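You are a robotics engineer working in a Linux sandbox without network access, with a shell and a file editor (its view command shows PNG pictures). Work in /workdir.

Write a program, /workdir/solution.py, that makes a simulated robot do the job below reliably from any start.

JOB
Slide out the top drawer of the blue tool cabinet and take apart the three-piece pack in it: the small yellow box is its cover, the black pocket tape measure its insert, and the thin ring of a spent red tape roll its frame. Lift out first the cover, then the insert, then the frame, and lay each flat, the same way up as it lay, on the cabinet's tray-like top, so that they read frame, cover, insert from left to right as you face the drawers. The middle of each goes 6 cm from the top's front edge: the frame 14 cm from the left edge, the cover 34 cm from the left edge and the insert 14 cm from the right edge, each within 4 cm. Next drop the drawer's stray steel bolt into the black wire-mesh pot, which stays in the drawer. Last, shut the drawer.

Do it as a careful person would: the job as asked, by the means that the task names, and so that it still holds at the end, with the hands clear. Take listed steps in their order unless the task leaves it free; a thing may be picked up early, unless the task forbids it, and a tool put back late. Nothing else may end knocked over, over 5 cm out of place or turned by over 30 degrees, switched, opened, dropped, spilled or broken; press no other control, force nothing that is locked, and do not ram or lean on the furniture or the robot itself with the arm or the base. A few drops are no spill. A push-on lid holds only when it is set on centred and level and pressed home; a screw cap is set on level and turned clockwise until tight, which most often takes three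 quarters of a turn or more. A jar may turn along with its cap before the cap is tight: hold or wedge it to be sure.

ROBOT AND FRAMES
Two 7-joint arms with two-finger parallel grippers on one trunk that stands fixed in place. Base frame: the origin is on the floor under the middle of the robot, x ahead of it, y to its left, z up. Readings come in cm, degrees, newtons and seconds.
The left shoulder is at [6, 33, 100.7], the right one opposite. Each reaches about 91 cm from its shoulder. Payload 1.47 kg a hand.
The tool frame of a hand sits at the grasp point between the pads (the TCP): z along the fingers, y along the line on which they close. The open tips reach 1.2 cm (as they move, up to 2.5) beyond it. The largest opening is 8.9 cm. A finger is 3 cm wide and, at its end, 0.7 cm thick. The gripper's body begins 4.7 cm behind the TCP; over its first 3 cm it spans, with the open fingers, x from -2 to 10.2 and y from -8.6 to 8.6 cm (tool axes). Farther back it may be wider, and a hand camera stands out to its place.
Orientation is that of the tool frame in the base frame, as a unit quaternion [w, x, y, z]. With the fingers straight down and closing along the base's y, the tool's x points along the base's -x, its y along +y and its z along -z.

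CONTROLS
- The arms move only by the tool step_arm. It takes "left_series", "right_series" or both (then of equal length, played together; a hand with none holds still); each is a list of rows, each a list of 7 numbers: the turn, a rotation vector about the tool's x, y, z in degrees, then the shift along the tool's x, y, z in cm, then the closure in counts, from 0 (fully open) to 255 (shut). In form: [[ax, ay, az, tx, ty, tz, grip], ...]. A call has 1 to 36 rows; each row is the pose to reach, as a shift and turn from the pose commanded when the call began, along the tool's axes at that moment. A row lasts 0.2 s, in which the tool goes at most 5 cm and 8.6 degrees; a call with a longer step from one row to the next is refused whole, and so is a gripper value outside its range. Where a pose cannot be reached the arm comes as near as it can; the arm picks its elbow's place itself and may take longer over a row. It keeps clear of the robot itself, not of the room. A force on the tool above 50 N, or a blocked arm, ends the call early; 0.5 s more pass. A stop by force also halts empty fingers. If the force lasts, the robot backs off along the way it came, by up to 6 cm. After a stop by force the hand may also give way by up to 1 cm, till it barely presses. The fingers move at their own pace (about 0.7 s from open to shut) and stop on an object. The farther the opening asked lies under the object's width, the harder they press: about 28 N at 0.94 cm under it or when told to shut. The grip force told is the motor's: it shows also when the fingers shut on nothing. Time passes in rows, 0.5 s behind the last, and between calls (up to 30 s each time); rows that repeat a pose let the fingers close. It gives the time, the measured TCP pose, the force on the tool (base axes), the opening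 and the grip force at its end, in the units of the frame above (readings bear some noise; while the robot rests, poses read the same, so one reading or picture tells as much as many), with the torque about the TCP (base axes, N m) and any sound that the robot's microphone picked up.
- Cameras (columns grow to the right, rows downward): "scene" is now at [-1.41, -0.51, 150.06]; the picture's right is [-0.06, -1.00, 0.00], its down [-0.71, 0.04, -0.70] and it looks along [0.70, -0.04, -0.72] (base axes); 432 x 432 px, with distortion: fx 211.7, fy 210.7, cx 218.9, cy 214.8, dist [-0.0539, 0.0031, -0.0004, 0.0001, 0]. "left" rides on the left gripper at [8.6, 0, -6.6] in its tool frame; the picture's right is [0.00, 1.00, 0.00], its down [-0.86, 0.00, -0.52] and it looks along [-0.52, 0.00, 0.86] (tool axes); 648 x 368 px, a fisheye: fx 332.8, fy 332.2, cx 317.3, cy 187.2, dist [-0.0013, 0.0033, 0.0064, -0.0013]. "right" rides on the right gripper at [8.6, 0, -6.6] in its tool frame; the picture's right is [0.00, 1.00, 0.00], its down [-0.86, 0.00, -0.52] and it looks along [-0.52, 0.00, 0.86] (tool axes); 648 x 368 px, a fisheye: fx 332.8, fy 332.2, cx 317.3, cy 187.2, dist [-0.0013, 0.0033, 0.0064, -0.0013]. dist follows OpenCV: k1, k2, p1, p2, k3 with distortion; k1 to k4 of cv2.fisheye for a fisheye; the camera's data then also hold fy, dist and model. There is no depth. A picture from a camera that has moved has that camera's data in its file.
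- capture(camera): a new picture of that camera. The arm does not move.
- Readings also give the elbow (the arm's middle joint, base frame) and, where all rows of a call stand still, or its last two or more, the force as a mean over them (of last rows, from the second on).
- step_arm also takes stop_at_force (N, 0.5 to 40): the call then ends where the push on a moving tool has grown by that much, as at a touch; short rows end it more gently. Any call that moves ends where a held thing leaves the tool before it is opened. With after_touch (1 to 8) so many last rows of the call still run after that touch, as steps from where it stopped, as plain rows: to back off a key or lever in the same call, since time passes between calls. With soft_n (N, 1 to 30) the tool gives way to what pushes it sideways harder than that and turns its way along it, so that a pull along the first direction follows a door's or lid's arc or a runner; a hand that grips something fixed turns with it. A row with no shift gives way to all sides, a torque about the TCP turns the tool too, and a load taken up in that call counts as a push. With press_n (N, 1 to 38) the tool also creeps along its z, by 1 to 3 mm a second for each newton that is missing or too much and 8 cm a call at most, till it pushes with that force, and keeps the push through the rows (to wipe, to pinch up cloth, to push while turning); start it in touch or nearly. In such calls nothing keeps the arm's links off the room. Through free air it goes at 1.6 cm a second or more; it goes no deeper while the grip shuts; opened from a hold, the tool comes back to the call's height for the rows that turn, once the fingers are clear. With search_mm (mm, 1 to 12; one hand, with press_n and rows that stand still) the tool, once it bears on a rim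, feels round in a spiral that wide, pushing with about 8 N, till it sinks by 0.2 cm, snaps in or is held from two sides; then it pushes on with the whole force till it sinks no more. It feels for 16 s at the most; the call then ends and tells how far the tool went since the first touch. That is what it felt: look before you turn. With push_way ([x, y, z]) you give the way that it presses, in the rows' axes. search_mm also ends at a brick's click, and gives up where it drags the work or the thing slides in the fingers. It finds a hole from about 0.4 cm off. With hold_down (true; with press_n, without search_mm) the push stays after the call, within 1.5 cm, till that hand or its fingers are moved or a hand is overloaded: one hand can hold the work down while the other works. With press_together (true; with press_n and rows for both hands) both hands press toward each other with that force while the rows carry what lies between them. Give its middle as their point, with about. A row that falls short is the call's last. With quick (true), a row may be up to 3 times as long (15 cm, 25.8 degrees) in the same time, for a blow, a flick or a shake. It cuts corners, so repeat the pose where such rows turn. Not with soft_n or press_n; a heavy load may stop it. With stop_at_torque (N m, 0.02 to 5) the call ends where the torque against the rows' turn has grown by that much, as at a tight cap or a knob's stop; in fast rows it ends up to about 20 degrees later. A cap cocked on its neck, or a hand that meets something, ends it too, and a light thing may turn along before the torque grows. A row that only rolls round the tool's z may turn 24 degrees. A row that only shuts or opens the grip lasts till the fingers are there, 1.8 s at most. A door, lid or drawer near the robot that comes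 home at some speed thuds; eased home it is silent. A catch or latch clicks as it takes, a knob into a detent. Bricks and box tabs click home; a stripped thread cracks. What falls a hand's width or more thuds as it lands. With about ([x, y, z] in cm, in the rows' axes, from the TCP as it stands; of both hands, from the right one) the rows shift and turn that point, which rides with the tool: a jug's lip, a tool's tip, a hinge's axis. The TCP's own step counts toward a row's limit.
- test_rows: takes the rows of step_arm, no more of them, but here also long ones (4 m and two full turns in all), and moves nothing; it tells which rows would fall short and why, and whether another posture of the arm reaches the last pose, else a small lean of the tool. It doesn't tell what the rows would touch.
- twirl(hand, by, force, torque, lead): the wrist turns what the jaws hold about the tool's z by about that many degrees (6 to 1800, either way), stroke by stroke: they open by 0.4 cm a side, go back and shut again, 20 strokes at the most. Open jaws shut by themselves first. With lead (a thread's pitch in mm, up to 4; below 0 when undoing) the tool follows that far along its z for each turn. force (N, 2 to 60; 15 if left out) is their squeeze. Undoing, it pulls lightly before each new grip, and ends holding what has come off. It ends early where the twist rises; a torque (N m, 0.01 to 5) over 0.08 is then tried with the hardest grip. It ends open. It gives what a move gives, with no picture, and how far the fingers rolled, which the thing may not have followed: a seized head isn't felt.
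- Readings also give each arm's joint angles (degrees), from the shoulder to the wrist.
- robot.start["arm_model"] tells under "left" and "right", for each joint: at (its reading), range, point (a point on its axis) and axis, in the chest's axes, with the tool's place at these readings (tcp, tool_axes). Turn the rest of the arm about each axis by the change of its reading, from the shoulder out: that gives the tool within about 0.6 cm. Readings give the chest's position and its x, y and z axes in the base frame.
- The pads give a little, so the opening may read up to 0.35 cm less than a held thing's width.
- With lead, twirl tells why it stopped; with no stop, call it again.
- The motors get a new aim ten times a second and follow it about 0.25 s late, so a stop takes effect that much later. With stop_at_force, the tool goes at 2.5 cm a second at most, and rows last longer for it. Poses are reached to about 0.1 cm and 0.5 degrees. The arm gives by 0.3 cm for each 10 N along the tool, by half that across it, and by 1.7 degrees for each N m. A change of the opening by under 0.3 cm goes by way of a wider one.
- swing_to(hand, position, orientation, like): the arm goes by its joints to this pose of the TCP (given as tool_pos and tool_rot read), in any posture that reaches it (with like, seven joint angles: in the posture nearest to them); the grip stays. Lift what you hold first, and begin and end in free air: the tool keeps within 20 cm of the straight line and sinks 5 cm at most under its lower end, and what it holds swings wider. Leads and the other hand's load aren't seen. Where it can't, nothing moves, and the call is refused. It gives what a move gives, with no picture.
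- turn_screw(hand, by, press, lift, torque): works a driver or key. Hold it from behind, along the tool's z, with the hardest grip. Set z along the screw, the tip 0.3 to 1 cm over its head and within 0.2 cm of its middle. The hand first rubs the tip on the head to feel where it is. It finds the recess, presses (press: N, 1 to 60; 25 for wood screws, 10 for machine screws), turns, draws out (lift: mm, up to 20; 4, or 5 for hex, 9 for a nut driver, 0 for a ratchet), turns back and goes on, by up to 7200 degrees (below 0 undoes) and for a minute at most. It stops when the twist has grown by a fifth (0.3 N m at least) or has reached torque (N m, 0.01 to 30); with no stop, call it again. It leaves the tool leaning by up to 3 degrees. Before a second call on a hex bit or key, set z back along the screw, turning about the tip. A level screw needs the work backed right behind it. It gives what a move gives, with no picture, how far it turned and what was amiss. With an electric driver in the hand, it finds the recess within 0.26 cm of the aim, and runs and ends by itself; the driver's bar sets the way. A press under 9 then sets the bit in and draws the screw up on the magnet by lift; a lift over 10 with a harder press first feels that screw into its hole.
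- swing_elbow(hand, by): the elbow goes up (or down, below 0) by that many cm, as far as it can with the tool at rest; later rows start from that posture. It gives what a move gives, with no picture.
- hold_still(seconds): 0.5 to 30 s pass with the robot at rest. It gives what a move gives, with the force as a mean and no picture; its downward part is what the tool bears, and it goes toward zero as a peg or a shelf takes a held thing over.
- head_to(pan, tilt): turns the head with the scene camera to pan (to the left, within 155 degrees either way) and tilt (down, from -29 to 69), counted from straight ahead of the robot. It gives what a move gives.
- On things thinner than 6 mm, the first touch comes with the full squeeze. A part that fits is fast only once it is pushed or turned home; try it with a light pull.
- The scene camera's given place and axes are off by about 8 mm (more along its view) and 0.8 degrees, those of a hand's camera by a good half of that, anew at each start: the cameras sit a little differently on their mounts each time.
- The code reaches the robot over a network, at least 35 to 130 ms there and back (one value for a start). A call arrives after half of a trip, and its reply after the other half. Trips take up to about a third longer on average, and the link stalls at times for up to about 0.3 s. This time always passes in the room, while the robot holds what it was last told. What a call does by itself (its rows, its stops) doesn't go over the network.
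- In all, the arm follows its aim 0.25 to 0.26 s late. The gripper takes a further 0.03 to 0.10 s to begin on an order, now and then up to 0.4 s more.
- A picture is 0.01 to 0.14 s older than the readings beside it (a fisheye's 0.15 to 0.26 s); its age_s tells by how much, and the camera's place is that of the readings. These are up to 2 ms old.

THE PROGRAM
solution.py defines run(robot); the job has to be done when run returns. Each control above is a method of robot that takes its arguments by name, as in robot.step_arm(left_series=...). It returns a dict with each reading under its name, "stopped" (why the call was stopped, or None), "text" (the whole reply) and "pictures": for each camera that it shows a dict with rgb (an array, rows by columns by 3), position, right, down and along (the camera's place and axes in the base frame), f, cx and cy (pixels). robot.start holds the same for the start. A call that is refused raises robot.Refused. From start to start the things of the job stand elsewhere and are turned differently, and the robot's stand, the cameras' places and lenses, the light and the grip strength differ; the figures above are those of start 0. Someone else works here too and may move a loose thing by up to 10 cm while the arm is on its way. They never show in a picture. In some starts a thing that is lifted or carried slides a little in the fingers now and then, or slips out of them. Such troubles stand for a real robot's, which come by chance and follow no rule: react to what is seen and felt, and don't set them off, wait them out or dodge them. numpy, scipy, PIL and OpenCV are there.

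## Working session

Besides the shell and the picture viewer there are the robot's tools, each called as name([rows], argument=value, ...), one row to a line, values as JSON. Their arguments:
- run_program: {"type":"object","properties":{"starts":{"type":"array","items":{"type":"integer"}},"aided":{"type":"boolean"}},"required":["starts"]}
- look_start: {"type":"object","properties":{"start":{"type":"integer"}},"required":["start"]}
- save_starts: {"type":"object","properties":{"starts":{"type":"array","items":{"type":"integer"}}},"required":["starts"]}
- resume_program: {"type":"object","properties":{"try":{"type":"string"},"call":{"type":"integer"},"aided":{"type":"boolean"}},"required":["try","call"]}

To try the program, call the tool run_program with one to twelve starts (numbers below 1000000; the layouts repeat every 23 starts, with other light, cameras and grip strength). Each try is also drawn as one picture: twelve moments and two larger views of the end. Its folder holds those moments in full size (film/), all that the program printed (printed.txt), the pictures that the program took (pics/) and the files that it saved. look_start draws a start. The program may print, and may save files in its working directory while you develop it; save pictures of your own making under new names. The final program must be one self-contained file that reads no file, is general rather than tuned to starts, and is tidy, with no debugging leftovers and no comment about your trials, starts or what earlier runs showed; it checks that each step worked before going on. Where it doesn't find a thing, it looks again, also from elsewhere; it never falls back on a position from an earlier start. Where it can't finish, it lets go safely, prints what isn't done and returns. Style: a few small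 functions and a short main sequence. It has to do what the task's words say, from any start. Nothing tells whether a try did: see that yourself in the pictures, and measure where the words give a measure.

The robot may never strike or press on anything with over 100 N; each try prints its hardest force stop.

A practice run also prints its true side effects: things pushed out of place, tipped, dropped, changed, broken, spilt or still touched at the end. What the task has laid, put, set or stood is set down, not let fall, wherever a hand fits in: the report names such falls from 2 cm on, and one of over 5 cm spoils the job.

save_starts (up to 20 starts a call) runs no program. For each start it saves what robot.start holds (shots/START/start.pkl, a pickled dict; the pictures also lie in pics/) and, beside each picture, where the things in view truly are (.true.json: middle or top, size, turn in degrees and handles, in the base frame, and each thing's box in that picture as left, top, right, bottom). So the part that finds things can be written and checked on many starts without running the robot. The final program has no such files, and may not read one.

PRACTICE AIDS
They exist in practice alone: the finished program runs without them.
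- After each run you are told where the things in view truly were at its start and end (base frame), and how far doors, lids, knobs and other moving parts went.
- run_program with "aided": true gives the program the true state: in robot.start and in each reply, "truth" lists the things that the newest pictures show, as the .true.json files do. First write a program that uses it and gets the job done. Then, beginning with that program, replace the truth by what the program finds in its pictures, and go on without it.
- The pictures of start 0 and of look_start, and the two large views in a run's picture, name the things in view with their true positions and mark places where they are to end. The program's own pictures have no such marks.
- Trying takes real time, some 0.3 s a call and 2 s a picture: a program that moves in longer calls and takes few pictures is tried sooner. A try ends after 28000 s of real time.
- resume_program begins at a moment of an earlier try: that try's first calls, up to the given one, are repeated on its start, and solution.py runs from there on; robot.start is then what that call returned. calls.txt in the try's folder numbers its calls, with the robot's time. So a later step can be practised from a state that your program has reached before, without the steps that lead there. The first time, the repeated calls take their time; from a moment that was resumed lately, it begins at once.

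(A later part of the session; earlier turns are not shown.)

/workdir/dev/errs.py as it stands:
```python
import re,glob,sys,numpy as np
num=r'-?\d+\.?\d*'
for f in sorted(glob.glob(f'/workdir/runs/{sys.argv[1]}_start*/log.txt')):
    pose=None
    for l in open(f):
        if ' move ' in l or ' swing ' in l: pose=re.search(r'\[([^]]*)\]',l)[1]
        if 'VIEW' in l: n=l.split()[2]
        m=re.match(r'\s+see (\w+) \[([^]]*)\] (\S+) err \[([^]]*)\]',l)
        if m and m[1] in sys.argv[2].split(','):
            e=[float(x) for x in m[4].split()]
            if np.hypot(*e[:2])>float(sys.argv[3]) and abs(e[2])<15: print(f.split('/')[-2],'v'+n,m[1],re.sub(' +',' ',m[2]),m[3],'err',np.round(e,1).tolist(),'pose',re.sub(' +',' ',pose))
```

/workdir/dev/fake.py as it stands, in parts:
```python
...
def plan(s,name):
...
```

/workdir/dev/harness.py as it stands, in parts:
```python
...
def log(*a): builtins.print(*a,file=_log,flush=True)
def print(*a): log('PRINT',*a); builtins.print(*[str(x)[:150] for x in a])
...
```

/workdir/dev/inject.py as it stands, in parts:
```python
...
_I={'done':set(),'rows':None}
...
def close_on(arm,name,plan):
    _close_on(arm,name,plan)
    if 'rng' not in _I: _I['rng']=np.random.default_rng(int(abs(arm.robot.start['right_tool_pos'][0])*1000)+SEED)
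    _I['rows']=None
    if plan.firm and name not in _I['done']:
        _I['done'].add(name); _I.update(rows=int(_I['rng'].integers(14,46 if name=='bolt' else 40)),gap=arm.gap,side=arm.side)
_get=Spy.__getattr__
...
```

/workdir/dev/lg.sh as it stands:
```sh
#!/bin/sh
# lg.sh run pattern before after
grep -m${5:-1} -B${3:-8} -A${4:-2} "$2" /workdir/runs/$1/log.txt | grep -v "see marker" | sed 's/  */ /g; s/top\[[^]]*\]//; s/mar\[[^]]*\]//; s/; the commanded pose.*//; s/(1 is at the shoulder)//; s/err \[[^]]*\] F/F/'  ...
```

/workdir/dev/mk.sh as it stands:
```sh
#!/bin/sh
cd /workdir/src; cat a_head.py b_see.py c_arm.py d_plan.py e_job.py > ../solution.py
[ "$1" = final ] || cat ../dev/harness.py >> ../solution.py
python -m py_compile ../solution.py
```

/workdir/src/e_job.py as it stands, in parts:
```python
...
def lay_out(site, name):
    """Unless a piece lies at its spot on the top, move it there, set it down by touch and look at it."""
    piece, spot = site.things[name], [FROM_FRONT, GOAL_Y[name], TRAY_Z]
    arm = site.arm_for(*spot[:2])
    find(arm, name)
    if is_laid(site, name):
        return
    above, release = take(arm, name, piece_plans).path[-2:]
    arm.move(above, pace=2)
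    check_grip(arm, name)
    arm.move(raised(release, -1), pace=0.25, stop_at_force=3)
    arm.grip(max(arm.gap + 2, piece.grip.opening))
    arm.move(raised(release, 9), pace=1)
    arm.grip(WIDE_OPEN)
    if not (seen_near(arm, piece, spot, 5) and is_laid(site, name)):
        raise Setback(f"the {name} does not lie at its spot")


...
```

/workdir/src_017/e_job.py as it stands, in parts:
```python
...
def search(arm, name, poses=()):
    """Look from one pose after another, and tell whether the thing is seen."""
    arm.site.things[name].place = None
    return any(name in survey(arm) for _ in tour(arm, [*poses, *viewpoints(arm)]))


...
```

```bash
cd /workdir && python - <<'EOF'
import glob,re,numpy as np
E=[]
for f in sorted(glob.glob('runs/0[23]*_start*/log.txt')):
    for l in open(f):
        m=re.search(r'move \w+ \[([^]]*)\] err \[([^]]*)\] F (\[[^]]*\]) gap ([\d.]+) J \[[^]]*\] 3 (.*)',l)
        if m:
            p=np.array(m[1].split(),float); e=np.array(m[2].split(),float)
            if p[2]>96: E.append((round(e[2]-1,2),float(m[4]),eval(m[3])[2],f[5:-8],m[5][:40]))
E.sort()
print(len(E)); print(*E[:6],sep='\n'); print(*E[-16:],sep='\n'); print(np.percentile([e[0] for e in E],[5,50,95]))
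EOF
```

```text
195
(np.float64(-0.13), 0.6, 0.1, '032_start226', 'stopped in row 20 (right hand): TOUCH')
(np.float64(-0.12), 4.64, 0.4, '023_start153', 'stopped in row 18 (right hand): TOUCH')
(np.float64(-0.12), 6.03, 0.3, '023_start159', 'stopped in row 20 (left hand): TOUCH')
(np.float64(-0.08), 0.65, 0.7, '032_start224', 'stopped in row 19 (left hand): TOUCH')
(np.float64(-0.07), 0.66, 0.7, '032_start225', 'stopped in row 20 (right hand): TOUCH')
(np.float64(-0.07), 0.69, 1.1, '024_start167', 'stopped in row 19 (left hand): TOUCH')
(np.float64(0.45), 6.0, -2.5, '020_start111', 'stopped in row 19 (right hand): TOUCH')
(np.float64(0.45), 6.03, 0.7, '032_start221', 'stopped in row 17 (left hand): TOUCH')
(np.float64(0.49), 4.6, 0.6, '032_start216', 'stopped in row 15 (right hand): TOUCH')
(np.float64(0.58), 4.6, -0.6, '021_start116', 'stopped in row 14 (right hand): TOUCH')
(np.float64(0.59), 6.01, -0.6, '020_start109', 'stopped in row 17 (left hand): TOUCH')
(np.float64(0.6), 5.98, 0.9, '029_start20', 'stopped in row 18 (left hand): TOUCH')
(np.float64(0.61), 4.59, 0.0, '023_start122', 'stopped in row 14 (right hand): TOUCH')
(np.float64(0.64), 4.61, 0.6, '020_start111', 'stopped in row 15 (right hand): TOUCH')
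(np.float64(0.66), 4.58, 0.0, '023_start168', 'stopped in row 14 (right hand): TOUCH')
(np.float64(0.84), 4.57, 0.2, '029_start9', 'stopped in row 14 (right hand): TOUCH')
(np.float64(0.84), 5.99, 0.0, '023_start153', 'stopped in row 15 (left hand): TOUCH')
(np.float64(0.85), 6.0, 2.0, '021_start122', 'stopped in row 16 (left hand): TOUCH')
(np.float64(0.94), 4.6, 0.2, '021_start123', 'stopped in row 14 (right hand): TOUCH')
(np.float64(1.06), 5.98, 0.3, '032_start216', 'stopped in row 15 (left hand): TOUCH')
(np.float64(1.3), 4.58, 0.6, '032_start219', 'stopped in row 13 (right hand): TOUCH')
(np.float64(2.69), 6.03, 0.2, '029_start2', 'stopped in row 12 (left hand): TOUCH')
[-0.043  0.05   0.603]
```

```bash
cd /workdir && sed -i 's/    arm.move(above, pace=2)/    arm.move(above)/' src/e_job.py && grep -n "arm.move(above" src/e_job.py && dev/mk.sh
```

```text
235:    arm.move(above)
```

run_program(starts=[227,228,229,230,231,232,233,234,235,236,237,238], aided=true)

```text
start 227: the program ran to its end; ended at 325 s after 143 calls; force stops 0; side effects: none; picture: runs/033_start227/film.png
truly, at the start (base frame, cm): top tool cabinet drawer middle [76.2, 5.0, 85.2], slid to 0.0 (shut 0.0, open 37.5); tool cabinet top top [86.8, 5.0, 96.0], turned -90.0 degrees
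truly, at the end (base frame, cm): top tool cabinet drawer middle [76.2, 5.0, 85.2], slid to -0.0 (shut 0.0, open 37.5); washer box middle [71.3, 5.2, 97.5], turned -179.0 degrees; tool cabinet top top [86.8, 5.0, 96.0], turned -90.0 degrees; pocket tape measure middle [70.0, -14.7, 97.3], turned 180.0 degrees; spent tape roll middle [71.2, 25.1, 97.0], turned 179.0 degrees; bolt middle [94.6, 1.7, 82.9], turned -3.0 degrees; pen pot middle [94.2, 1.7, 86.8], turned 61.0 degrees
truly, parts that move: top tool cabinet drawer slides from 0 (shut) to 375 (open) mm: 0 at the start, 0 to 375 on the way, -0 at the end; second tool cabinet drawer slides from 0 (shut) to 375 (open) mm: 0 at the start, 0 to 0 on the way, 0 at the end; third tool cabinet drawer slides from 0 (shut) to 375 (open) mm: 0 at the start, 0 to 0 on the way, 0 at the end
The job is done.

start 228: the program ran to its end; ended at 471 s after 210 calls; force stops 0; side effects: none; picture: runs/033_start228/film.png
truly, at the start (base frame, cm): top tool cabinet drawer middle [86.2, 0.0, 85.2], slid to 0.0 (shut 0.0, open 37.5); tool cabinet top top [96.8, 0.0, 96.0], turned -90.0 degrees
truly, at the end (base frame, cm): top tool cabinet drawer middle [86.2, 0.0, 85.2], slid to -0.0 (shut 0.0, open 37.5); washer box middle [80.6, 0.2, 97.5], turned -179.0 degrees; tool cabinet top top [96.8, 0.0, 96.0], turned -90.0 degrees; pocket tape measure middle [79.4, -19.9, 97.3], turned -180.0 degrees; spent tape roll middle [81.0, 20.4, 97.0], turned -172.0 degrees; pen pot middle [108.7, -11.0, 86.8], turned -133.0 degrees
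truly, parts that move: top tool cabinet drawer slides from 0 (shut) to 375 (open) mm: 0 at the start, 0 to 375 on the way, -0 at the end; second tool cabinet drawer slides from 0 (shut) to 375 (open) mm: 0 at the start, 0 to 0 on the way, 0 at the end; third tool cabinet drawer slides from 0 (shut) to 375 (open) mm: 0 at the start, 0 to 0 on the way, 0 at the end
Setback: the bolt had to be shifted into the open first
Setback: the bolt had to be shifted into the open first
Setback: the bolt had to be shifted into the open first
The job is done.

start 229: the program ran to its end; ended at 398 s after 189 calls; force stops 0; side effects: none; picture: runs/033_start229/film.png
truly, at the start (base frame, cm): top tool cabinet drawer middle [81.2, 0.0, 85.2], slid to 0.0 (shut 0.0, open 37.5); tool cabinet top top [91.8, 0.0, 96.0], turned -90.0 degrees
truly, at the end (base frame, cm): top tool cabinet drawer middle [81.2, 0.0, 85.2], slid to -0.0 (shut 0.0, open 37.5); washer box middle [76.5, 0.1, 97.5], turned 165.0 degrees; tool cabinet top top [91.8, 0.0, 96.0], turned -90.0 degrees; pocket tape measure middle [74.5, -19.9, 97.3], turned -179.0 degrees; spent tape roll middle [76.1, 20.3, 97.0], turned -175.0 degrees; bolt middle [103.3, -12.7, 82.8], turned -19.0 degrees; pen pot middle [102.9, -12.6, 86.8], turned 41.0 degrees
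truly, parts that move: top tool cabinet drawer slides from 0 (shut) to 375 (open) mm: 0 at the start, 0 to 375 on the way, -0 at the end; second tool cabinet drawer slides from 0 (shut) to 375 (open) mm: 0 at the start, 0 to 0 on the way, 0 at the end; third tool cabinet drawer slides from 0 (shut) to 375 (open) mm: 0 at the start, 0 to 0 on the way, 0 at the end
Setback: the bolt had to be shifted into the open first
Setback: the hand does not hold the bolt
The job is done.

start 230: the program ran to its end; ended at 326 s after 141 calls; force stops 0; side effects: none; picture: runs/033_start230/film.png
truly, at the start (base frame, cm): top tool cabinet drawer middle [81.2, 5.0, 85.2], slid to 0.0 (shut 0.0, open 37.5); tool cabinet top top [91.8, 5.0, 96.0], turned -90.0 degrees
truly, at the end (base frame, cm): top tool cabinet drawer middle [81.2, 5.0, 85.2], slid to -0.0 (shut 0.0, open 37.5); washer box middle [76.3, 4.1, 97.5], turned 180.0 degrees; tool cabinet top top [91.8, 5.0, 96.0], turned -90.0 degrees; pocket tape measure middle [74.6, -15.7, 97.3], turned 180.0 degrees; spent tape roll middle [76.5, 24.4, 97.0], turned -174.0 degrees; bolt middle [98.1, -16.6, 83.1], turned -180.0 degrees; pen pot middle [98.2, -17.7, 86.8], turned 79.0 degrees
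truly, parts that move: top tool cabinet drawer slides from 0 (shut) to 375 (open) mm: 0 at the start, 0 to 375 on the way, -0 at the end; second tool cabinet drawer slides from 0 (shut) to 375 (open) mm: 0 at the start, 0 to 0 on the way, 0 at the end; third tool cabinet drawer slides from 0 (shut) to 375 (open) mm: 0 at the start, 0 to 0 on the way, 0 at the end
The job is done.

start 231: the program ran to its end; ended at 304 s after 135 calls; force stops 0; side effects: none; picture: runs/033_start231/film.png
truly, at the start (base frame, cm): top tool cabinet drawer middle [81.2, 5.0, 85.2], slid to 0.0 (shut 0.0, open 37.5); tool cabinet top top [91.8, 5.0, 96.0], turned -90.0 degrees
truly, at the end (base frame, cm): top tool cabinet drawer middle [81.2, 5.0, 85.2], slid to -0.0 (shut 0.0, open 37.5); washer box middle [75.8, 5.2, 97.5], turned 179.0 degrees; tool cabinet top top [91.8, 5.0, 96.0], turned -90.0 degrees; pocket tape measure middle [74.4, -14.7, 97.3], turned 179.0 degrees; spent tape roll middle [76.2, 25.0, 97.0], turned 175.0 degrees; pen pot middle [96.8, -9.9, 86.8], turned 165.0 degrees
truly, parts that move: top tool cabinet drawer slides from 0 (shut) to 375 (open) mm: 0 at the start, 0 to 375 on the way, -0 at the end; second tool cabinet drawer slides from 0 (shut) to 375 (open) mm: 0 at the start, 0 to 0 on the way, 0 at the end; third tool cabinet drawer slides from 0 (shut) to 375 (open) mm: 0 at the start, 0 to 0 on the way, 0 at the end
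The job is done.

start 232: the program ran to its end; ended at 308 s after 142 calls; force stops 0; side effects: none; picture: runs/033_start232/film.png
truly, at the start (base frame, cm): top tool cabinet drawer middle [76.2, 5.0, 85.2], slid to 0.0 (shut 0.0, open 37.5); tool cabinet top top [86.8, 5.0, 96.0], turned -90.0 degrees
truly, at the end (base frame, cm): top tool cabinet drawer middle [76.2, 5.0, 85.2], slid to -0.0 (shut 0.0, open 37.5); washer box middle [71.0, 4.6, 97.5], turned -180.0 degrees; tool cabinet top top [86.8, 5.0, 96.0], turned -90.0 degrees; pocket tape measure middle [69.8, -15.4, 97.3], turned -179.0 degrees; spent tape roll middle [71.1, 24.5, 97.0], turned 176.0 degrees; bolt middle [100.9, 3.8, 83.2], turned -54.0 degrees; pen pot middle [100.0, 3.4, 86.8], turned 156.0 degrees
truly, parts that move: top tool cabinet drawer slides from 0 (shut) to 375 (open) mm: 0 at the start, 0 to 375 on the way, -0 at the end; second tool cabinet drawer slides from 0 (shut) to 375 (open) mm: 0 at the start, 0 to 0 on the way, 0 at the end; third tool cabinet drawer slides from 0 (shut) to 375 (open) mm: 0 at the start, 0 to 0 on the way, 0 at the end
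The job is done.

start 233: the program ran to its end; ended at 325 s after 147 calls; force stops 0; side effects: none; picture: runs/033_start233/film.png
truly, at the start (base frame, cm): top tool cabinet drawer middle [81.2, 5.0, 85.2], slid to 0.0 (shut 0.0, open 37.5); tool cabinet top top [91.8, 5.0, 96.0], turned -90.0 degrees
truly, at the end (base frame, cm): top tool cabinet drawer middle [81.2, 5.0, 85.2], slid to -0.0 (shut 0.0, open 37.5); washer box middle [76.4, 5.1, 97.5], turned 166.0 degrees; tool cabinet top top [91.8, 5.0, 96.0], turned -90.0 degrees; pocket tape measure middle [75.0, -15.1, 97.3], turned -179.0 degrees; spent tape roll middle [75.6, 25.3, 97.0], turned -159.0 degrees
truly, parts that move: top tool cabinet drawer slides from 0 (shut) to 375 (open) mm: 0 at the start, 0 to 375 on the way, -0 at the end; second tool cabinet drawer slides from 0 (shut) to 375 (open) mm: 0 at the start, 0 to 0 on the way, 0 at the end; third tool cabinet drawer slides from 0 (shut) to 375 (open) mm: 0 at the start, 0 to 0 on the way, 0 at the end
The job is done.

start 234: the program ran to its end; ended at 389 s after 178 calls; force stops 0; side effects: none; picture: runs/033_start234/film.png
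truly, at the start (base frame, cm): top tool cabinet drawer middle [81.2, 5.0, 85.2], slid to 0.0 (shut 0.0, open 37.5); tool cabinet top top [91.8, 5.0, 96.0], turned -90.0 degrees
truly, at the end (base frame, cm): top tool cabinet drawer middle [81.2, 5.0, 85.2], slid to -0.0 (shut 0.0, open 37.5); washer box middle [75.7, 4.2, 97.5], turned 180.0 degrees; tool cabinet top top [91.8, 5.0, 96.0], turned -90.0 degrees; pocket tape measure middle [74.5, -15.8, 97.3], turned -179.0 degrees; spent tape roll middle [76.1, 24.1, 97.0], turned 175.0 degrees; pen pot middle [101.3, -20.9, 86.8], turned 90.0 degrees
truly, parts that move: top tool cabinet drawer slides from 0 (shut) to 375 (open) mm: 0 at the start, 0 to 375 on the way, -0 at the end; second tool cabinet drawer slides from 0 (shut) to 375 (open) mm: 0 at the start, 0 to 0 on the way, 0 at the end; third tool cabinet drawer slides from 0 (shut) to 375 (open) mm: 0 at the start, 0 to 0 on the way, 0 at the end; fourth tool cabinet drawer slides from 0 (shut) to 375 (open) mm: 0 at the start, 0 to 0 on the way, 0 at the end
Setback: the bolt had to be shifted into the open first
Setback: the hand does not hold the bolt
The job is done.

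start 235: the program ran to its end; ended at 342 s after 153 calls; force stops 0; side effects: none; picture: runs/033_start235/film.png
truly, at the start (base frame, cm): top tool cabinet drawer middle [57.4, -57.4, 85.2], slid to 0.0 (shut 0.0, open 37.5); tool cabinet top top [64.9, -64.9, 96.0], turned -135.0 degrees
truly, at the end (base frame, cm): top tool cabinet drawer middle [57.4, -57.4, 85.2], slid to -0.0 (shut 0.0, open 37.5); washer box middle [53.6, -53.6, 97.5], turned 135.0 degrees; tool cabinet top top [64.9, -64.9, 96.0], turned -135.0 degrees; pocket tape measure middle [38.6, -66.8, 97.3], turned 135.0 degrees; spent tape roll middle [67.4, -39.2, 97.0], turned 136.0 degrees
truly, parts that move: top tool cabinet drawer slides from 0 (shut) to 375 (open) mm: 0 at the start, 0 to 297 on the way, -0 at the end; second tool cabinet drawer slides from 0 (shut) to 375 (open) mm: 0 at the start, 0 to 0 on the way, 0 at the end; third tool cabinet drawer slides from 0 (shut) to 375 (open) mm: 0 at the start, 0 to 0 on the way, 0 at the end; fourth tool cabinet drawer slides from 0 (shut) to 375 (open) mm: 0 at the start, 0 to 0 on the way, 0 at the end
Setback: the bolt had to be shifted into the open first
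The job is done.

start 236: the program ran to its end; ended at 420 s after 180 calls; force stops 0; side effects: none; picture: runs/033_start236/film.png
truly, at the start (base frame, cm): top tool cabinet drawer middle [86.2, 0.0, 85.2], slid to 0.0 (shut 0.0, open 37.5); tool cabinet top top [96.8, 0.0, 96.0], turned -90.0 degrees
truly, at the end (base frame, cm): top tool cabinet drawer middle [86.2, 0.0, 85.2], slid to -0.0 (shut 0.0, open 37.5); washer box middle [80.7, 0.3, 97.5], turned -180.0 degrees; tool cabinet top top [96.8, 0.0, 96.0], turned -90.0 degrees; pocket tape measure middle [79.4, -19.4, 97.3], turned 180.0 degrees; spent tape roll middle [81.1, 20.8, 97.0], turned -170.0 degrees
truly, parts that move: top tool cabinet drawer slides from 0 (shut) to 375 (open) mm: 0 at the start, 0 to 375 on the way, -0 at the end; second tool cabinet drawer slides from 0 (shut) to 375 (open) mm: 0 at the start, 0 to 0 on the way, 0 at the end; third tool cabinet drawer slides from 0 (shut) to 375 (open) mm: 0 at the start, 0 to 0 on the way, 0 at the end; fourth tool cabinet drawer slides from 0 (shut) to 375 (open) mm: 0 at the start, 0 to 0 on the way, 0 at the end
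Setback: it found no way there; nothing moved
Setback: the bolt had to be shifted into the open first
The job is done.

start 237: the program ran to its end; ended at 387 s after 169 calls; force stops 0; side effects: none; picture: runs/033_start237/film.png
truly, at the start (base frame, cm): top tool cabinet drawer middle [81.2, 0.0, 85.2], slid to 0.0 (shut 0.0, open 37.5); tool cabinet top top [91.8, 0.0, 96.0], turned -90.0 degrees
truly, at the end (base frame, cm): top tool cabinet drawer middle [81.2, 0.0, 85.2], slid to -0.0 (shut 0.0, open 37.5); washer box middle [76.8, 0.6, 97.5], turned 165.0 degrees; tool cabinet top top [91.8, 0.0, 96.0], turned -90.0 degrees; pocket tape measure middle [74.9, -19.4, 97.3], turned -180.0 degrees; spent tape roll middle [76.3, 20.8, 97.0], turned -175.0 degrees
truly, parts that move: top tool cabinet drawer slides from 0 (shut) to 375 (open) mm: 0 at the start, 0 to 375 on the way, -0 at the end; second tool cabinet drawer slides from 0 (shut) to 375 (open) mm: 0 at the start, 0 to 0 on the way, 0 at the end; third tool cabinet drawer slides from 0 (shut) to 375 (open) mm: 0 at the start, 0 to 0 on the way, 0 at the end
Setback: the bolt had to be shifted into the open first
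The job is done.

start 238: the program ran to its end; ended at 323 s after 149 calls; force stops 0; side effects: none; picture: runs/033_start238/film.png
truly, at the start (base frame, cm): top tool cabinet drawer middle [76.2, 0.0, 85.2], slid to 0.0 (shut 0.0, open 37.5); tool cabinet top top [86.8, 0.0, 96.0], turned -90.0 degrees
truly, at the end (base frame, cm): top tool cabinet drawer middle [76.2, 0.0, 85.2], slid to -0.0 (shut 0.0, open 37.5); washer box middle [71.8, -0.3, 97.5], turned -165.0 degrees; tool cabinet top top [86.8, 0.0, 96.0], turned -90.0 degrees; pocket tape measure middle [69.7, -20.3, 97.3], turned 180.0 degrees; spent tape roll middle [71.2, 18.7, 97.0], turned -178.0 degrees
truly, parts that move: top tool cabinet drawer slides from 0 (shut) to 375 (open) mm: 0 at the start, 0 to 375 on the way, -0 at the end; second tool cabinet drawer slides from 0 (shut) to 375 (open) mm: 0 at the start, 0 to 0 on the way, 0 at the end; third tool cabinet drawer slides from 0 (shut) to 375 (open) mm: 0 at the start, 0 to 0 on the way, 0 at the end
The job is done.
```

```bash
cd /workdir && python dev/drops.py 033 | awk '{print $1,$NF}' | tr '\n' ' '; python dev/errs.py 033 cover,insert,frame,pot 1.2 | tail -8; python - <<'EOF'
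s=open('/workdir/dev/inject.py').read()
s=s.replace("""    if plan.firm and name not in _I['done']:
        _I['done'].add(name); _I.update(rows=int(_I['rng'].integers(14,46 if name=='bolt' else 40)),gap=arm.gap,side=arm.side)""","""    if plan.firm and name=='bolt' and len(_I['done'])<3:
        _I['done'].add(len(_I['done'])); _I.update(rows=int(_I['rng'].integers(12,70)),gap=arm.gap,side=arm.side)""")
open('/workdir/dev/inject_bolt.py','w').write(s)
EOF
dev/mk.sh; echo SEED=2 >> solution.py; cat dev/inject_bolt.py >> solution.py; python -m py_compile solution.py
```

```text
033_start227 IN 033_start228 IN 033_start229 IN 033_start230 IN 033_start231 IN 033_start232 IN 033_start233 IN 033_start234 IN 033_start236 IN 033_start237 IN 033_start238 IN 033_start235 v12 insert  4.75 -19. 96. 293.  0.47 err [-1.2, 1.0, 0.0, -66.9] pose -10. -3.7 105.5 0. 28. 0. 
```

run_program(starts=[0,2,4,5,6,7,10,12,15,17,19,21], aided=true)

```text
start 0: the program ran to its end; ended at 424 s after 207 calls; force stops 0; side effects: none; picture: runs/034_start0/film.png
truly, at the start (base frame, cm): top tool cabinet drawer middle [81.2, 5.0, 85.2], slid to 0.0 (shut 0.0, open 37.5); tool cabinet top top [91.8, 5.0, 96.0], turned -90.0 degrees
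truly, at the end (base frame, cm): top tool cabinet drawer middle [81.2, 5.0, 85.2], slid to -0.0 (shut 0.0, open 37.5); washer box middle [75.7, 5.2, 97.5], turned -180.0 degrees; tool cabinet top top [91.8, 5.0, 96.0], turned -90.0 degrees; pocket tape measure middle [74.6, -14.8, 97.3], turned -165.0 degrees; spent tape roll middle [75.9, 25.1, 97.0], turned 175.0 degrees; bolt middle [99.1, -18.1, 83.2], turned -98.0 degrees; pen pot middle [98.5, -17.9, 86.8], turned 78.0 degrees
truly, parts that move: top tool cabinet drawer slides from 0 (shut) to 375 (open) mm: 0 at the start, 0 to 375 on the way, -0 at the end; second tool cabinet drawer slides from 0 (shut) to 375 (open) mm: 0 at the start, 0 to 0 on the way, 0 at the end; third tool cabinet drawer slides from 0 (shut) to 375 (open) mm: 0 at the start, 0 to 0 on the way, 0 at the end
Setback: the right hand did not get through: the held thing left the tool (let go on purpose)
Setback: the right hand did not get through: the held thing left the tool (let go on purpose)
Setback: the right hand did not get through: the held thing left the tool (let go on purpose)
The job is done.

start 2: the program ran to its end; ended at 346 s after 174 calls; force stops 0; side effects: none; picture: runs/034_start2/film.png
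truly, at the start (base frame, cm): top tool cabinet drawer middle [76.2, 5.0, 85.2], slid to 0.0 (shut 0.0, open 37.5); tool cabinet top top [86.8, 5.0, 96.0], turned -90.0 degrees
truly, at the end (base frame, cm): top tool cabinet drawer middle [76.2, 5.0, 85.2], slid to -0.0 (shut 0.0, open 37.5); washer box middle [70.8, 5.6, 97.5], turned -180.0 degrees; tool cabinet top top [86.8, 5.0, 96.0], turned -90.0 degrees; pocket tape measure middle [69.4, -14.4, 97.3], turned 180.0 degrees; spent tape roll middle [71.0, 25.7, 97.0], turned -174.0 degrees; bolt middle [99.5, 3.7, 83.1], turned 49.0 degrees; pen pot middle [99.8, 4.3, 86.8], turned 157.0 degrees
truly, parts that move: top tool cabinet drawer slides from 0 (shut) to 375 (open) mm: 0 at the start, 0 to 375 on the way, -0 at the end; second tool cabinet drawer slides from 0 (shut) to 375 (open) mm: 0 at the start, 0 to 0 on the way, 0 at the end; third tool cabinet drawer slides from 0 (shut) to 375 (open) mm: 0 at the start, 0 to 0 on the way, 0 at the end
Setback: the left hand did not get through: stopped in row 11 (left hand): the held thing left the tool; the commanded pose is now the measured one
Setback: the right hand did not get through: the held thing left the tool (let go on purpose)
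The job is done.

start 4: the program ran to its end; ended at 1157 s after 621 calls; force stops 0; side effects: none; picture: runs/034_start4/film.png
truly, at the start (base frame, cm): top tool cabinet drawer middle [81.2, 5.0, 85.2], slid to 0.0 (shut 0.0, open 37.5); tool cabinet top top [91.8, 5.0, 96.0], turned -90.0 degrees
truly, at the end (base frame, cm): top tool cabinet drawer middle [81.2, 5.0, 85.2], slid to -0.0 (shut 0.0, open 37.5); washer box middle [75.8, 4.5, 97.5], turned -180.0 degrees; tool cabinet top top [91.8, 5.0, 96.0], turned -90.0 degrees; pocket tape measure middle [73.2, -15.4, 97.3], turned -1.0 degrees; spent tape roll middle [75.6, 24.9, 97.0], turned -154.0 degrees; pen pot middle [100.9, -21.0, 86.8], turned 89.0 degrees
truly, parts that move: top tool cabinet drawer slides from 0 (shut) to 375 (open) mm: 0 at the start, 0 to 375 on the way, -0 at the end; second tool cabinet drawer slides from 0 (shut) to 375 (open) mm: 0 at the start, 0 to 0 on the way, 0 at the end; third tool cabinet drawer slides from 0 (shut) to 375 (open) mm: 0 at the start, 0 to 0 on the way, 0 at the end; fourth tool cabinet drawer slides from 0 (shut) to 375 (open) mm: 0 at the start, 0 to 0 on the way, 0 at the end
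Setback: the right hand did not get through: stopped in row 11 (right hand): the held thing left the tool; the commanded pose is now the measured one
Setback: the fingers do not get down beside the insert
Setback: the fingers do not get down beside the insert
Setback: the fingers do not get down beside the insert
Setback: the bolt had to be shifted into the open first
Setback: the right hand did not get through: the held thing left the tool (let go on purpose)
Setback: the right hand did not get through: out of reach
Setback: the right hand did not get through: out of reach
Setback: the right hand did not get through: out of reach
Setback: the right hand did not get through: out of reach
Setback: the right hand did not get through: out of reach
Setback: the right hand did not get through: out of reach
Setback: the right hand did not get through: out of reach
Setback: the right hand did not get through: out of reach
Setback: the right hand did not get through: out of reach
Setback: the right hand did not get through: out of reach
Setback: the right hand did not get through: out of reach
Setback: the bolt had to be shifted into the open first
Setback: the bolt had to be shifted into the open first
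Setback: the right hand did not get through: stopped in row 11 (right hand): the held thing left the tool; the commanded pose is now the measured one
Setback: the right hand did not get through: the held thing left the tool (let go on purpose)
The job is done.

start 5: the program ran to its end; ended at 410 s after 200 calls; force stops 0; side effects: none; picture: runs/034_start5/film.png
truly, at the start (base frame, cm): top tool cabinet drawer middle [57.4, -57.4, 85.2], slid to 0.0 (shut 0.0, open 37.5); tool cabinet top top [64.9, -64.9, 96.0], turned -135.0 degrees
truly, at the end (base frame, cm): top tool cabinet drawer middle [57.4, -57.4, 85.2], slid to -0.0 (shut 0.0, open 37.5); washer box middle [54.1, -53.5, 97.5], turned 135.0 degrees; tool cabinet top top [64.9, -64.9, 96.0], turned -135.0 degrees; pocket tape measure middle [39.1, -66.7, 97.3], turned 135.0 degrees; spent tape roll middle [68.2, -39.4, 97.0], turned 133.0 degrees
truly, parts that move: top tool cabinet drawer slides from 0 (shut) to 375 (open) mm: 0 at the start, 0 to 296.1 on the way, -0 at the end; second tool cabinet drawer slides from 0 (shut) to 375 (open) mm: 0 at the start, 0 to 0 on the way, 0 at the end; third tool cabinet drawer slides from 0 (shut) to 375 (open) mm: 0 at the start, 0 to 0 on the way, 0 at the end; fourth tool cabinet drawer slides from 0 (shut) to 375 (open) mm: 0 at the start, 0 to 0 on the way, 0 at the end
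Setback: the bolt had to be shifted into the open first
Setback: the right hand did not get through: the held thing left the tool (let go on purpose)
Setback: the right hand did not get through: the held thing left the tool (let go on purpose)
The job is done.

start 6: the program ran to its end; ended at 412 s after 193 calls; force stops 0; side effects: none; picture: runs/034_start6/film.png
truly, at the start (base frame, cm): top tool cabinet drawer middle [86.2, 0.0, 85.2], slid to 0.0 (shut 0.0, open 37.5); tool cabinet top top [96.8, 0.0, 96.0], turned -90.0 degrees
truly, at the end (base frame, cm): top tool cabinet drawer middle [86.2, 0.0, 85.2], slid to -0.0 (shut 0.0, open 37.5); washer box middle [81.5, 1.1, 97.5], turned 165.0 degrees; tool cabinet top top [96.8, 0.0, 96.0], turned -90.0 degrees; pocket tape measure middle [79.3, -19.0, 97.3], turned 180.0 degrees; spent tape roll middle [81.3, 21.3, 97.0], turned -174.0 degrees
truly, parts that move: top tool cabinet drawer slides from 0 (shut) to 375 (open) mm: 0 at the start, 0 to 375 on the way, -0 at the end; second tool cabinet drawer slides from 0 (shut) to 375 (open) mm: 0 at the start, 0 to 0 on the way, 0 at the end; third tool cabinet drawer slides from 0 (shut) to 375 (open) mm: 0 at the start, 0 to 0 on the way, 0 at the end; fourth tool cabinet drawer slides from 0 (shut) to 375 (open) mm: 0 at the start, 0 to 0 on the way, 0 at the end
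Setback: the bolt had to be shifted into the open first
Setback: the right hand did not get through: the held thing left the tool (let go on purpose)
The job is done.

start 7: the program ran to its end; ended at 445 s after 217 calls; force stops 0; side effects: none; picture: runs/034_start7/film.png
truly, at the start (base frame, cm): top tool cabinet drawer middle [81.2, 0.0, 85.2], slid to 0.0 (shut 0.0, open 37.5); tool cabinet top top [91.8, 0.0, 96.0], turned -90.0 degrees
truly, at the end (base frame, cm): top tool cabinet drawer middle [81.2, 0.0, 85.2], slid to -0.0 (shut 0.0, open 37.5); washer box middle [77.0, 0.5, 97.5], turned 165.0 degrees; tool cabinet top top [91.8, 0.0, 96.0], turned -90.0 degrees; pocket tape measure middle [75.2, -19.4, 97.3], turned 180.0 degrees; spent tape roll middle [76.6, 20.7, 97.0], turned -176.0 degrees
truly, parts that move: top tool cabinet drawer slides from 0 (shut) to 375 (open) mm: 0 at the start, 0 to 375 on the way, -0 at the end; second tool cabinet drawer slides from 0 (shut) to 375 (open) mm: 0 at the start, 0 to 0 on the way, 0 at the end; third tool cabinet drawer slides from 0 (shut) to 375 (open) mm: 0 at the start, 0 to 0 on the way, 0 at the end
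Setback: the bolt had to be shifted into the open first
Setback: the right hand did not get through: the held thing left the tool (let go on purpose)
Setback: the right hand did not get through: the held thing left the tool (let go on purpose)
The job is done.

start 10: the program ran to its end; ended at 349 s after 169 calls; force stops 0; side effects: none; picture: runs/034_start10/film.png
truly, at the start (base frame, cm): top tool cabinet drawer middle [81.2, 5.0, 85.2], slid to 0.0 (shut 0.0, open 37.5); tool cabinet top top [91.8, 5.0, 96.0], turned -90.0 degrees
truly, at the end (base frame, cm): top tool cabinet drawer middle [81.2, 5.0, 85.2], slid to -0.0 (shut 0.0, open 37.5); washer box middle [76.3, 5.3, 97.5], turned 165.0 degrees; tool cabinet top top [91.8, 5.0, 96.0], turned -90.0 degrees; pocket tape measure middle [74.7, -14.7, 97.3], turned -164.0 degrees; spent tape roll middle [76.5, 24.9, 97.0], turned 174.0 degrees
truly, parts that move: top tool cabinet drawer slides from 0 (shut) to 375 (open) mm: 0 at the start, 0 to 375 on the way, -0 at the end; second tool cabinet drawer slides from 0 (shut) to 375 (open) mm: 0 at the start, 0 to 0 on the way, 0 at the end; third tool cabinet drawer slides from 0 (shut) to 375 (open) mm: 0 at the start, 0 to 0 on the way, 0 at the end
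Setback: the right hand did not get through: the held thing left the tool (let go on purpose)
The job is done.

start 12: the program ran to its end; ended at 427 s after 204 calls; force stops 0; side effects: none; picture: runs/034_start12/film.png
truly, at the start (base frame, cm): top tool cabinet drawer middle [76.2, 5.0, 85.2], slid to 0.0 (shut 0.0, open 37.5); tool cabinet top top [86.8, 5.0, 96.0], turned -90.0 degrees
truly, at the end (base frame, cm): top tool cabinet drawer middle [76.2, 5.0, 85.2], slid to -0.0 (shut 0.0, open 37.5); washer box middle [70.7, 4.9, 97.5], turned -180.0 degrees; tool cabinet top top [86.8, 5.0, 96.0], turned -90.0 degrees; pocket tape measure middle [69.6, -15.0, 97.3], turned -179.0 degrees; spent tape roll middle [70.6, 25.2, 97.0], turned -163.0 degrees; bolt middle [101.3, 1.2, 83.1], turned 41.0 degrees; pen pot middle [100.5, 2.0, 86.8], turned -57.0 degrees
truly, parts that move: top tool cabinet drawer slides from 0 (shut) to 375 (open) mm: 0 at the start, 0 to 375 on the way, -0 at the end; second tool cabinet drawer slides from 0 (shut) to 375 (open) mm: 0 at the start, 0 to 0 on the way, 0 at the end; third tool cabinet drawer slides from 0 (shut) to 375 (open) mm: 0 at the start, 0 to 0 on the way, 0 at the end
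Setback: the right hand did not get through: the held thing left the tool (let go on purpose)
Setback: the right hand did not get through: the held thing left the tool (let go on purpose)
Setback: the right hand did not get through: the held thing left the tool (let go on purpose)
The job is done.

start 15: the program ran to its end; ended at 511 s after 254 calls; force stops 0; side effects: none; picture: runs/034_start15/film.png
truly, at the start (base frame, cm): top tool cabinet drawer middle [81.2, 5.0, 85.2], slid to 0.0 (shut 0.0, open 37.5); tool cabinet top top [91.8, 5.0, 96.0], turned -90.0 degrees
truly, at the end (base frame, cm): top tool cabinet drawer middle [81.2, 5.0, 85.2], slid to -0.0 (shut 0.0, open 37.5); washer box middle [76.2, 5.7, 97.5], turned -180.0 degrees; tool cabinet top top [91.8, 5.0, 96.0], turned -90.0 degrees; pocket tape measure middle [75.0, -14.3, 97.3], turned 180.0 degrees; spent tape roll middle [76.5, 25.5, 97.0], turned 174.0 degrees
truly, parts that move: top tool cabinet drawer slides from 0 (shut) to 375 (open) mm: 0 at the start, 0 to 375 on the way, -0 at the end; second tool cabinet drawer slides from 0 (shut) to 375 (open) mm: 0 at the start, 0 to 0 on the way, 0 at the end; third tool cabinet drawer slides from 0 (shut) to 375 (open) mm: 0 at the start, 0 to 0 on the way, 0 at the end
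Setback: the bolt had to be shifted into the open first
Setback: the right hand did not get through: the held thing left the tool (let go on purpose)
Setback: the right hand did not get through: the held thing left the tool (let go on purpose)
Setback: the right hand did not get through: the held thing left the tool (let go on purpose)
The job is done.

start 17: the program ran to its end; ended at 665 s after 331 calls; force stops 0; side effects: none; picture: runs/034_start17/film.png
truly, at the start (base frame, cm): top tool cabinet drawer middle [81.2, 5.0, 85.2], slid to 0.0 (shut 0.0, open 37.5); tool cabinet top top [91.8, 5.0, 96.0], turned -90.0 degrees
truly, at the end (base frame, cm): top tool cabinet drawer middle [81.2, 5.0, 85.2], slid to -0.0 (shut 0.0, open 37.5); washer box middle [75.9, 5.5, 97.5], turned 179.0 degrees; tool cabinet top top [91.8, 5.0, 96.0], turned -90.0 degrees; pocket tape measure middle [74.2, -14.6, 97.3], turned 179.0 degrees; spent tape roll middle [76.4, 25.3, 97.0], turned 174.0 degrees
truly, parts that move: top tool cabinet drawer slides from 0 (shut) to 375 (open) mm: 0 at the start, 0 to 375 on the way, -0 at the end; second tool cabinet drawer slides from 0 (shut) to 375 (open) mm: 0 at the start, 0 to 0 on the way, 0 at the end; third tool cabinet drawer slides from 0 (shut) to 375 (open) mm: 0 at the start, 0 to 0 on the way, 0 at the end; fourth tool cabinet drawer slides from 0 (shut) to 375 (open) mm: 0 at the start, 0 to 0 on the way, 0 at the end
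Setback: the bolt had to be shifted into the open first
Setback: the right hand did not get through: the held thing left the tool (let go on purpose)
Setback: the bolt had to be shifted into the open first
Setback: the right hand did not get through: the held thing left the tool (let go on purpose)
Setback: the bolt had to be shifted into the open first
Setback: the right hand did not get through: the held thing left the tool (let go on purpose)
Setback: the bolt had to be shifted into the open first
The job is done.

start 19: the program ran to its end; ended at 302 s after 147 calls; force stops 0; side effects: none; picture: runs/034_start19/film.png
truly, at the start (base frame, cm): top tool cabinet drawer middle [60.9, -60.9, 85.2], slid to 0.0 (shut 0.0, open 37.5); tool cabinet top top [68.4, -68.4, 96.0], turned -135.0 degrees
truly, at the end (base frame, cm): top tool cabinet drawer middle [60.9, -60.9, 85.2], slid to -0.0 (shut 0.0, open 37.5); washer box middle [57.2, -57.2, 97.5], turned 135.0 degrees; tool cabinet top top [68.4, -68.4, 96.0], turned -135.0 degrees; pocket tape measure middle [42.1, -70.5, 97.3], turned 135.0 degrees; spent tape roll middle [71.2, -43.2, 97.0], turned 133.0 degrees
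truly, parts that move: top tool cabinet drawer slides from 0 (shut) to 375 (open) mm: 0 at the start, 0 to 345.2 on the way, -0 at the end; second tool cabinet drawer slides from 0 (shut) to 375 (open) mm: 0 at the start, 0 to 0 on the way, 0 at the end; third tool cabinet drawer slides from 0 (shut) to 375 (open) mm: 0 at the start, 0 to 0 on the way, 0 at the end; fourth tool cabinet drawer slides from 0 (shut) to 375 (open) mm: 0 at the start, 0 to 0 on the way, 0 at the end
Setback: the right hand did not get through: the held thing left the tool (let go on purpose)
The job is done.

start 21: the program ran to its end; ended at 434 s after 226 calls; force stops 0; side effects: none; picture: runs/034_start21/film.png
truly, at the start (base frame, cm): top tool cabinet drawer middle [86.2, 0.0, 85.2], slid to 0.0 (shut 0.0, open 37.5); tool cabinet top top [96.8, 0.0, 96.0], turned -90.0 degrees
truly, at the end (base frame, cm): top tool cabinet drawer middle [86.2, 0.0, 85.2], slid to -0.0 (shut 0.0, open 37.5); washer box middle [81.0, -0.2, 97.5], turned -180.0 degrees; tool cabinet top top [96.8, 0.0, 96.0], turned -90.0 degrees; pocket tape measure middle [79.8, -20.3, 97.3], turned -179.0 degrees; spent tape roll middle [81.3, 19.9, 97.0], turned -174.0 degrees
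truly, parts that move: top tool cabinet drawer slides from 0 (shut) to 375 (open) mm: 0 at the start, 0 to 375 on the way, -0 at the end; second tool cabinet drawer slides from 0 (shut) to 375 (open) mm: 0 at the start, 0 to 0 on the way, 0 at the end; third tool cabinet drawer slides from 0 (shut) to 375 (open) mm: 0 at the start, 0 to 0 on the way, 0 at the end; fourth tool cabinet drawer slides from 0 (shut) to 375 (open) mm: 0 at the start, 0 to 0 on the way, 0 at the end
Setback: the bolt had to be shifted into the open first
Setback: the bolt had to be shifted into the open first
Setback: the right hand did not get through: the held thing left the tool (let go on purpose)
The job is done.
```

```bash
cd /workdir && cat > dev/endbolt.py <<'EOF'
import re,glob,sys,numpy as np
for f in sorted(glob.glob(f'/workdir/runs/{sys.argv[1]}_start*/log.txt')):
    b=p=None
    for l in open(f):
        if 'VIEW' in l and re.search(r'D3[0-9]|D29',l):
            m=re.search(r'bol(\[[^]]*\])',l); b=eval(m[1]) if m else b
            m=re.search(r'pot(\[[^]]*\])',l); p=eval(m[1]) if m else p
    ok=np.hypot(b[0]-p[0],b[1]-p[1])<3.5 and b[2]<88
    print(f.split('/')[-2][9:],'IN' if ok else ('??',b,p),end='; ')
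EOF
python dev/endbolt.py 034; echo; python dev/endbolt.py 033; echo; W=200 dev/lg.sh 034_start4 "out of reach" 16 1 2 | grep -v "see \(cover\|insert\|frame\)" | sed 's/cov\[[^]]*\]//; s/ins\[[^]]*\]//; s/fra\[[^]]*\]//'; grep -o "ins\[[^]]*\]" runs/034_start4/log.txt | uniq | head -20 | tr '\n' ' '
```

```text
0 IN; 10 IN; 12 IN; 15 IN; 17 IN; 19 IN; 2 IN; 21 IN; 4 IN; 5 IN; 6 IN; 7 IN; 
227 IN; 228 IN; 229 IN; 230 IN; 231 IN; 232 IN; 233 IN; 234 IN; 235 IN; 236 IN; 237 IN; 238 IN; 
 see pot [ -5.16 -25.9 81.9 0. ] 0.75 err [-0.19 -0.27 0. 0. ]
 see bolt None 0.53 err 
 see bolt None 0.44 err 
217 t401.5 move right [-22.6 0. 112. -0. 28. 0. ] F [0.1, 0.5, 0.2] gap 8.88 J [ 28 -1 23 101 -24 64 59] 
218 VIEW 27 D 37.56 D37.5     bol[1.7,-10.5,81.1,-41.0,172.0] pot[-5.0,-25.6,81.9,89.0,0.0] 
 see pot [ -5.01 -26.05 81.9 0. ] 0.6 err [-0.04 -0.42 0. 0. ]
 see bolt [ 1.54 -10.8 81.9 138.6 ] 0.71 err [-0.18 -0.27 0.8 -0.42]
 short right hand would fall short: row 5, 6 (row 5: the arm is stretched; short by 4.3 cm and 33.0 degrees; another posture of the arm reaches the last pose)
 short right hand would fall short: row 5 (row 5: the arm is stretched; short by 1.3 cm and 11.0 degrees; another posture of the arm reaches the last pose)
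 plan cost 106.5 room 1.96 open 4.3 [ 0.15 -10.11 84.54 153.6 -60. 0. ] 1.7 s
224 t411.4 move right [-14.2 -3.5 107.7 76.8 -15.8 -0.1] F [-0.5, 0.6, 0.1] gap 8.88 J [ 38 51 11 21 -19 120 -39] 
225 t412.6 move right [ -6.1 -7. 103.5 153.6 -60. 0. ] F [-0.2, 0.4, -0.1] gap 8.88 J [ 38 51 11 22 -19 120 -40] 
225 t412.6 move right [ -6.1 -7. 103.5 153.6 -60. 0. ] F [-0.2, 0.4, -0.1] gap 8.88 J [ 38 51 11 22 -19 120 -40] 
PRINT Setback: the right hand did not get through: out of reach
227 t418.9 move right [-10. -26. 105.5 -0. 28. 0. ] F [0.1, 0.1, 0.3] gap 8.88 J [ 10 -8 4 121 -9 40 20] 
--
 see pot [ -5.11 -25.95 81.9 0. ] 0.81 err [-0.14 -0.32 0. 0. ]
 see bolt None 0.51 err 
 see bolt None 0.4 err 
233 t426.9 move right [-22.6 0. 112. -0. 28. 0. ] F [0.0, 0.0, -0.5] gap 8.88 J [ 26 -1 25 101 -24 63 59] 
234 VIEW 30 D 37.56 D37.5     bol[1.7,-10.5,81.1,-41.0,172.0] pot[-5.0,-25.6,81.9,89.0,0.0] 
 see pot [ -5.01 -26. 81.9 0. ] 0.6 err [-0.04 -0.37 0. 0. ]
 see bolt [ 1.54 -10.75 81.9 137.2 ] 0.73 err [-0.18 -0.22 0.8 -1.82]
 short right hand would fall short: row 5, 6 (row 5: the arm is stretched; short by 4.6 cm and 36.0 degrees; another posture of the arm reaches the last pose)
 short right hand would fall short: row 5 (row 5: the arm is stretched; short by 3.0 cm and 25.0 degrees; another posture of the arm reaches the last pose)
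 short right hand would fall short: row 5 (row 5: the arm is stretched; short by 2.8 cm and 25.0 degrees; another posture of the arm reaches the last pose)
 plan cost 107.0 room 1.61 open 4.3 [ -0.36 -9.74 84.75 152.2 -50. 0. ] 1.5 s
241 t436.2 move right [-14.1 -3.5 107.7 76. -10.9 0.1] F [0.0, 0.5, 0.7] gap 8.88 J [ 30 41 22 40 -20 110 -34] 
242 t438.1 move right [ -5.8 -6.9 103.5 152.2 -50. 0. ] F [-0.5, 0.0, -0.1] gap 8.88 J [ 37 50 13 24 -23 117 -49] 
242 t438.1 move right [ -5.8 -6.9 103.5 152.2 -50. 0. ] F [-0.5, 0.0, -0.1] gap 8.88 J [ 37 50 13 24 -23 117 -49] 
PRINT Setback: the right hand did not get through: out of reach
244 t444.8 move right [-10. -26. 105.5 0. 28. 0. ] F [-0.7, -0.1, -0.4] gap 8.88 J [ 12 -8 3 122 -10 39 21] 
ins[-23.1,0.4,81.9,-180.0,0.0] ins[-23.9,-0.2,81.9,173.0,21.0] ins[-23.8,0.2,81.9,170.0,23.0] ins[-23.7,0.5,81.9,168.0,23.0] ins[-23.9,0.7,81.9,155.0,21.0] ins[4.7,-20.0,96.0,-1.0,0.0] 
```

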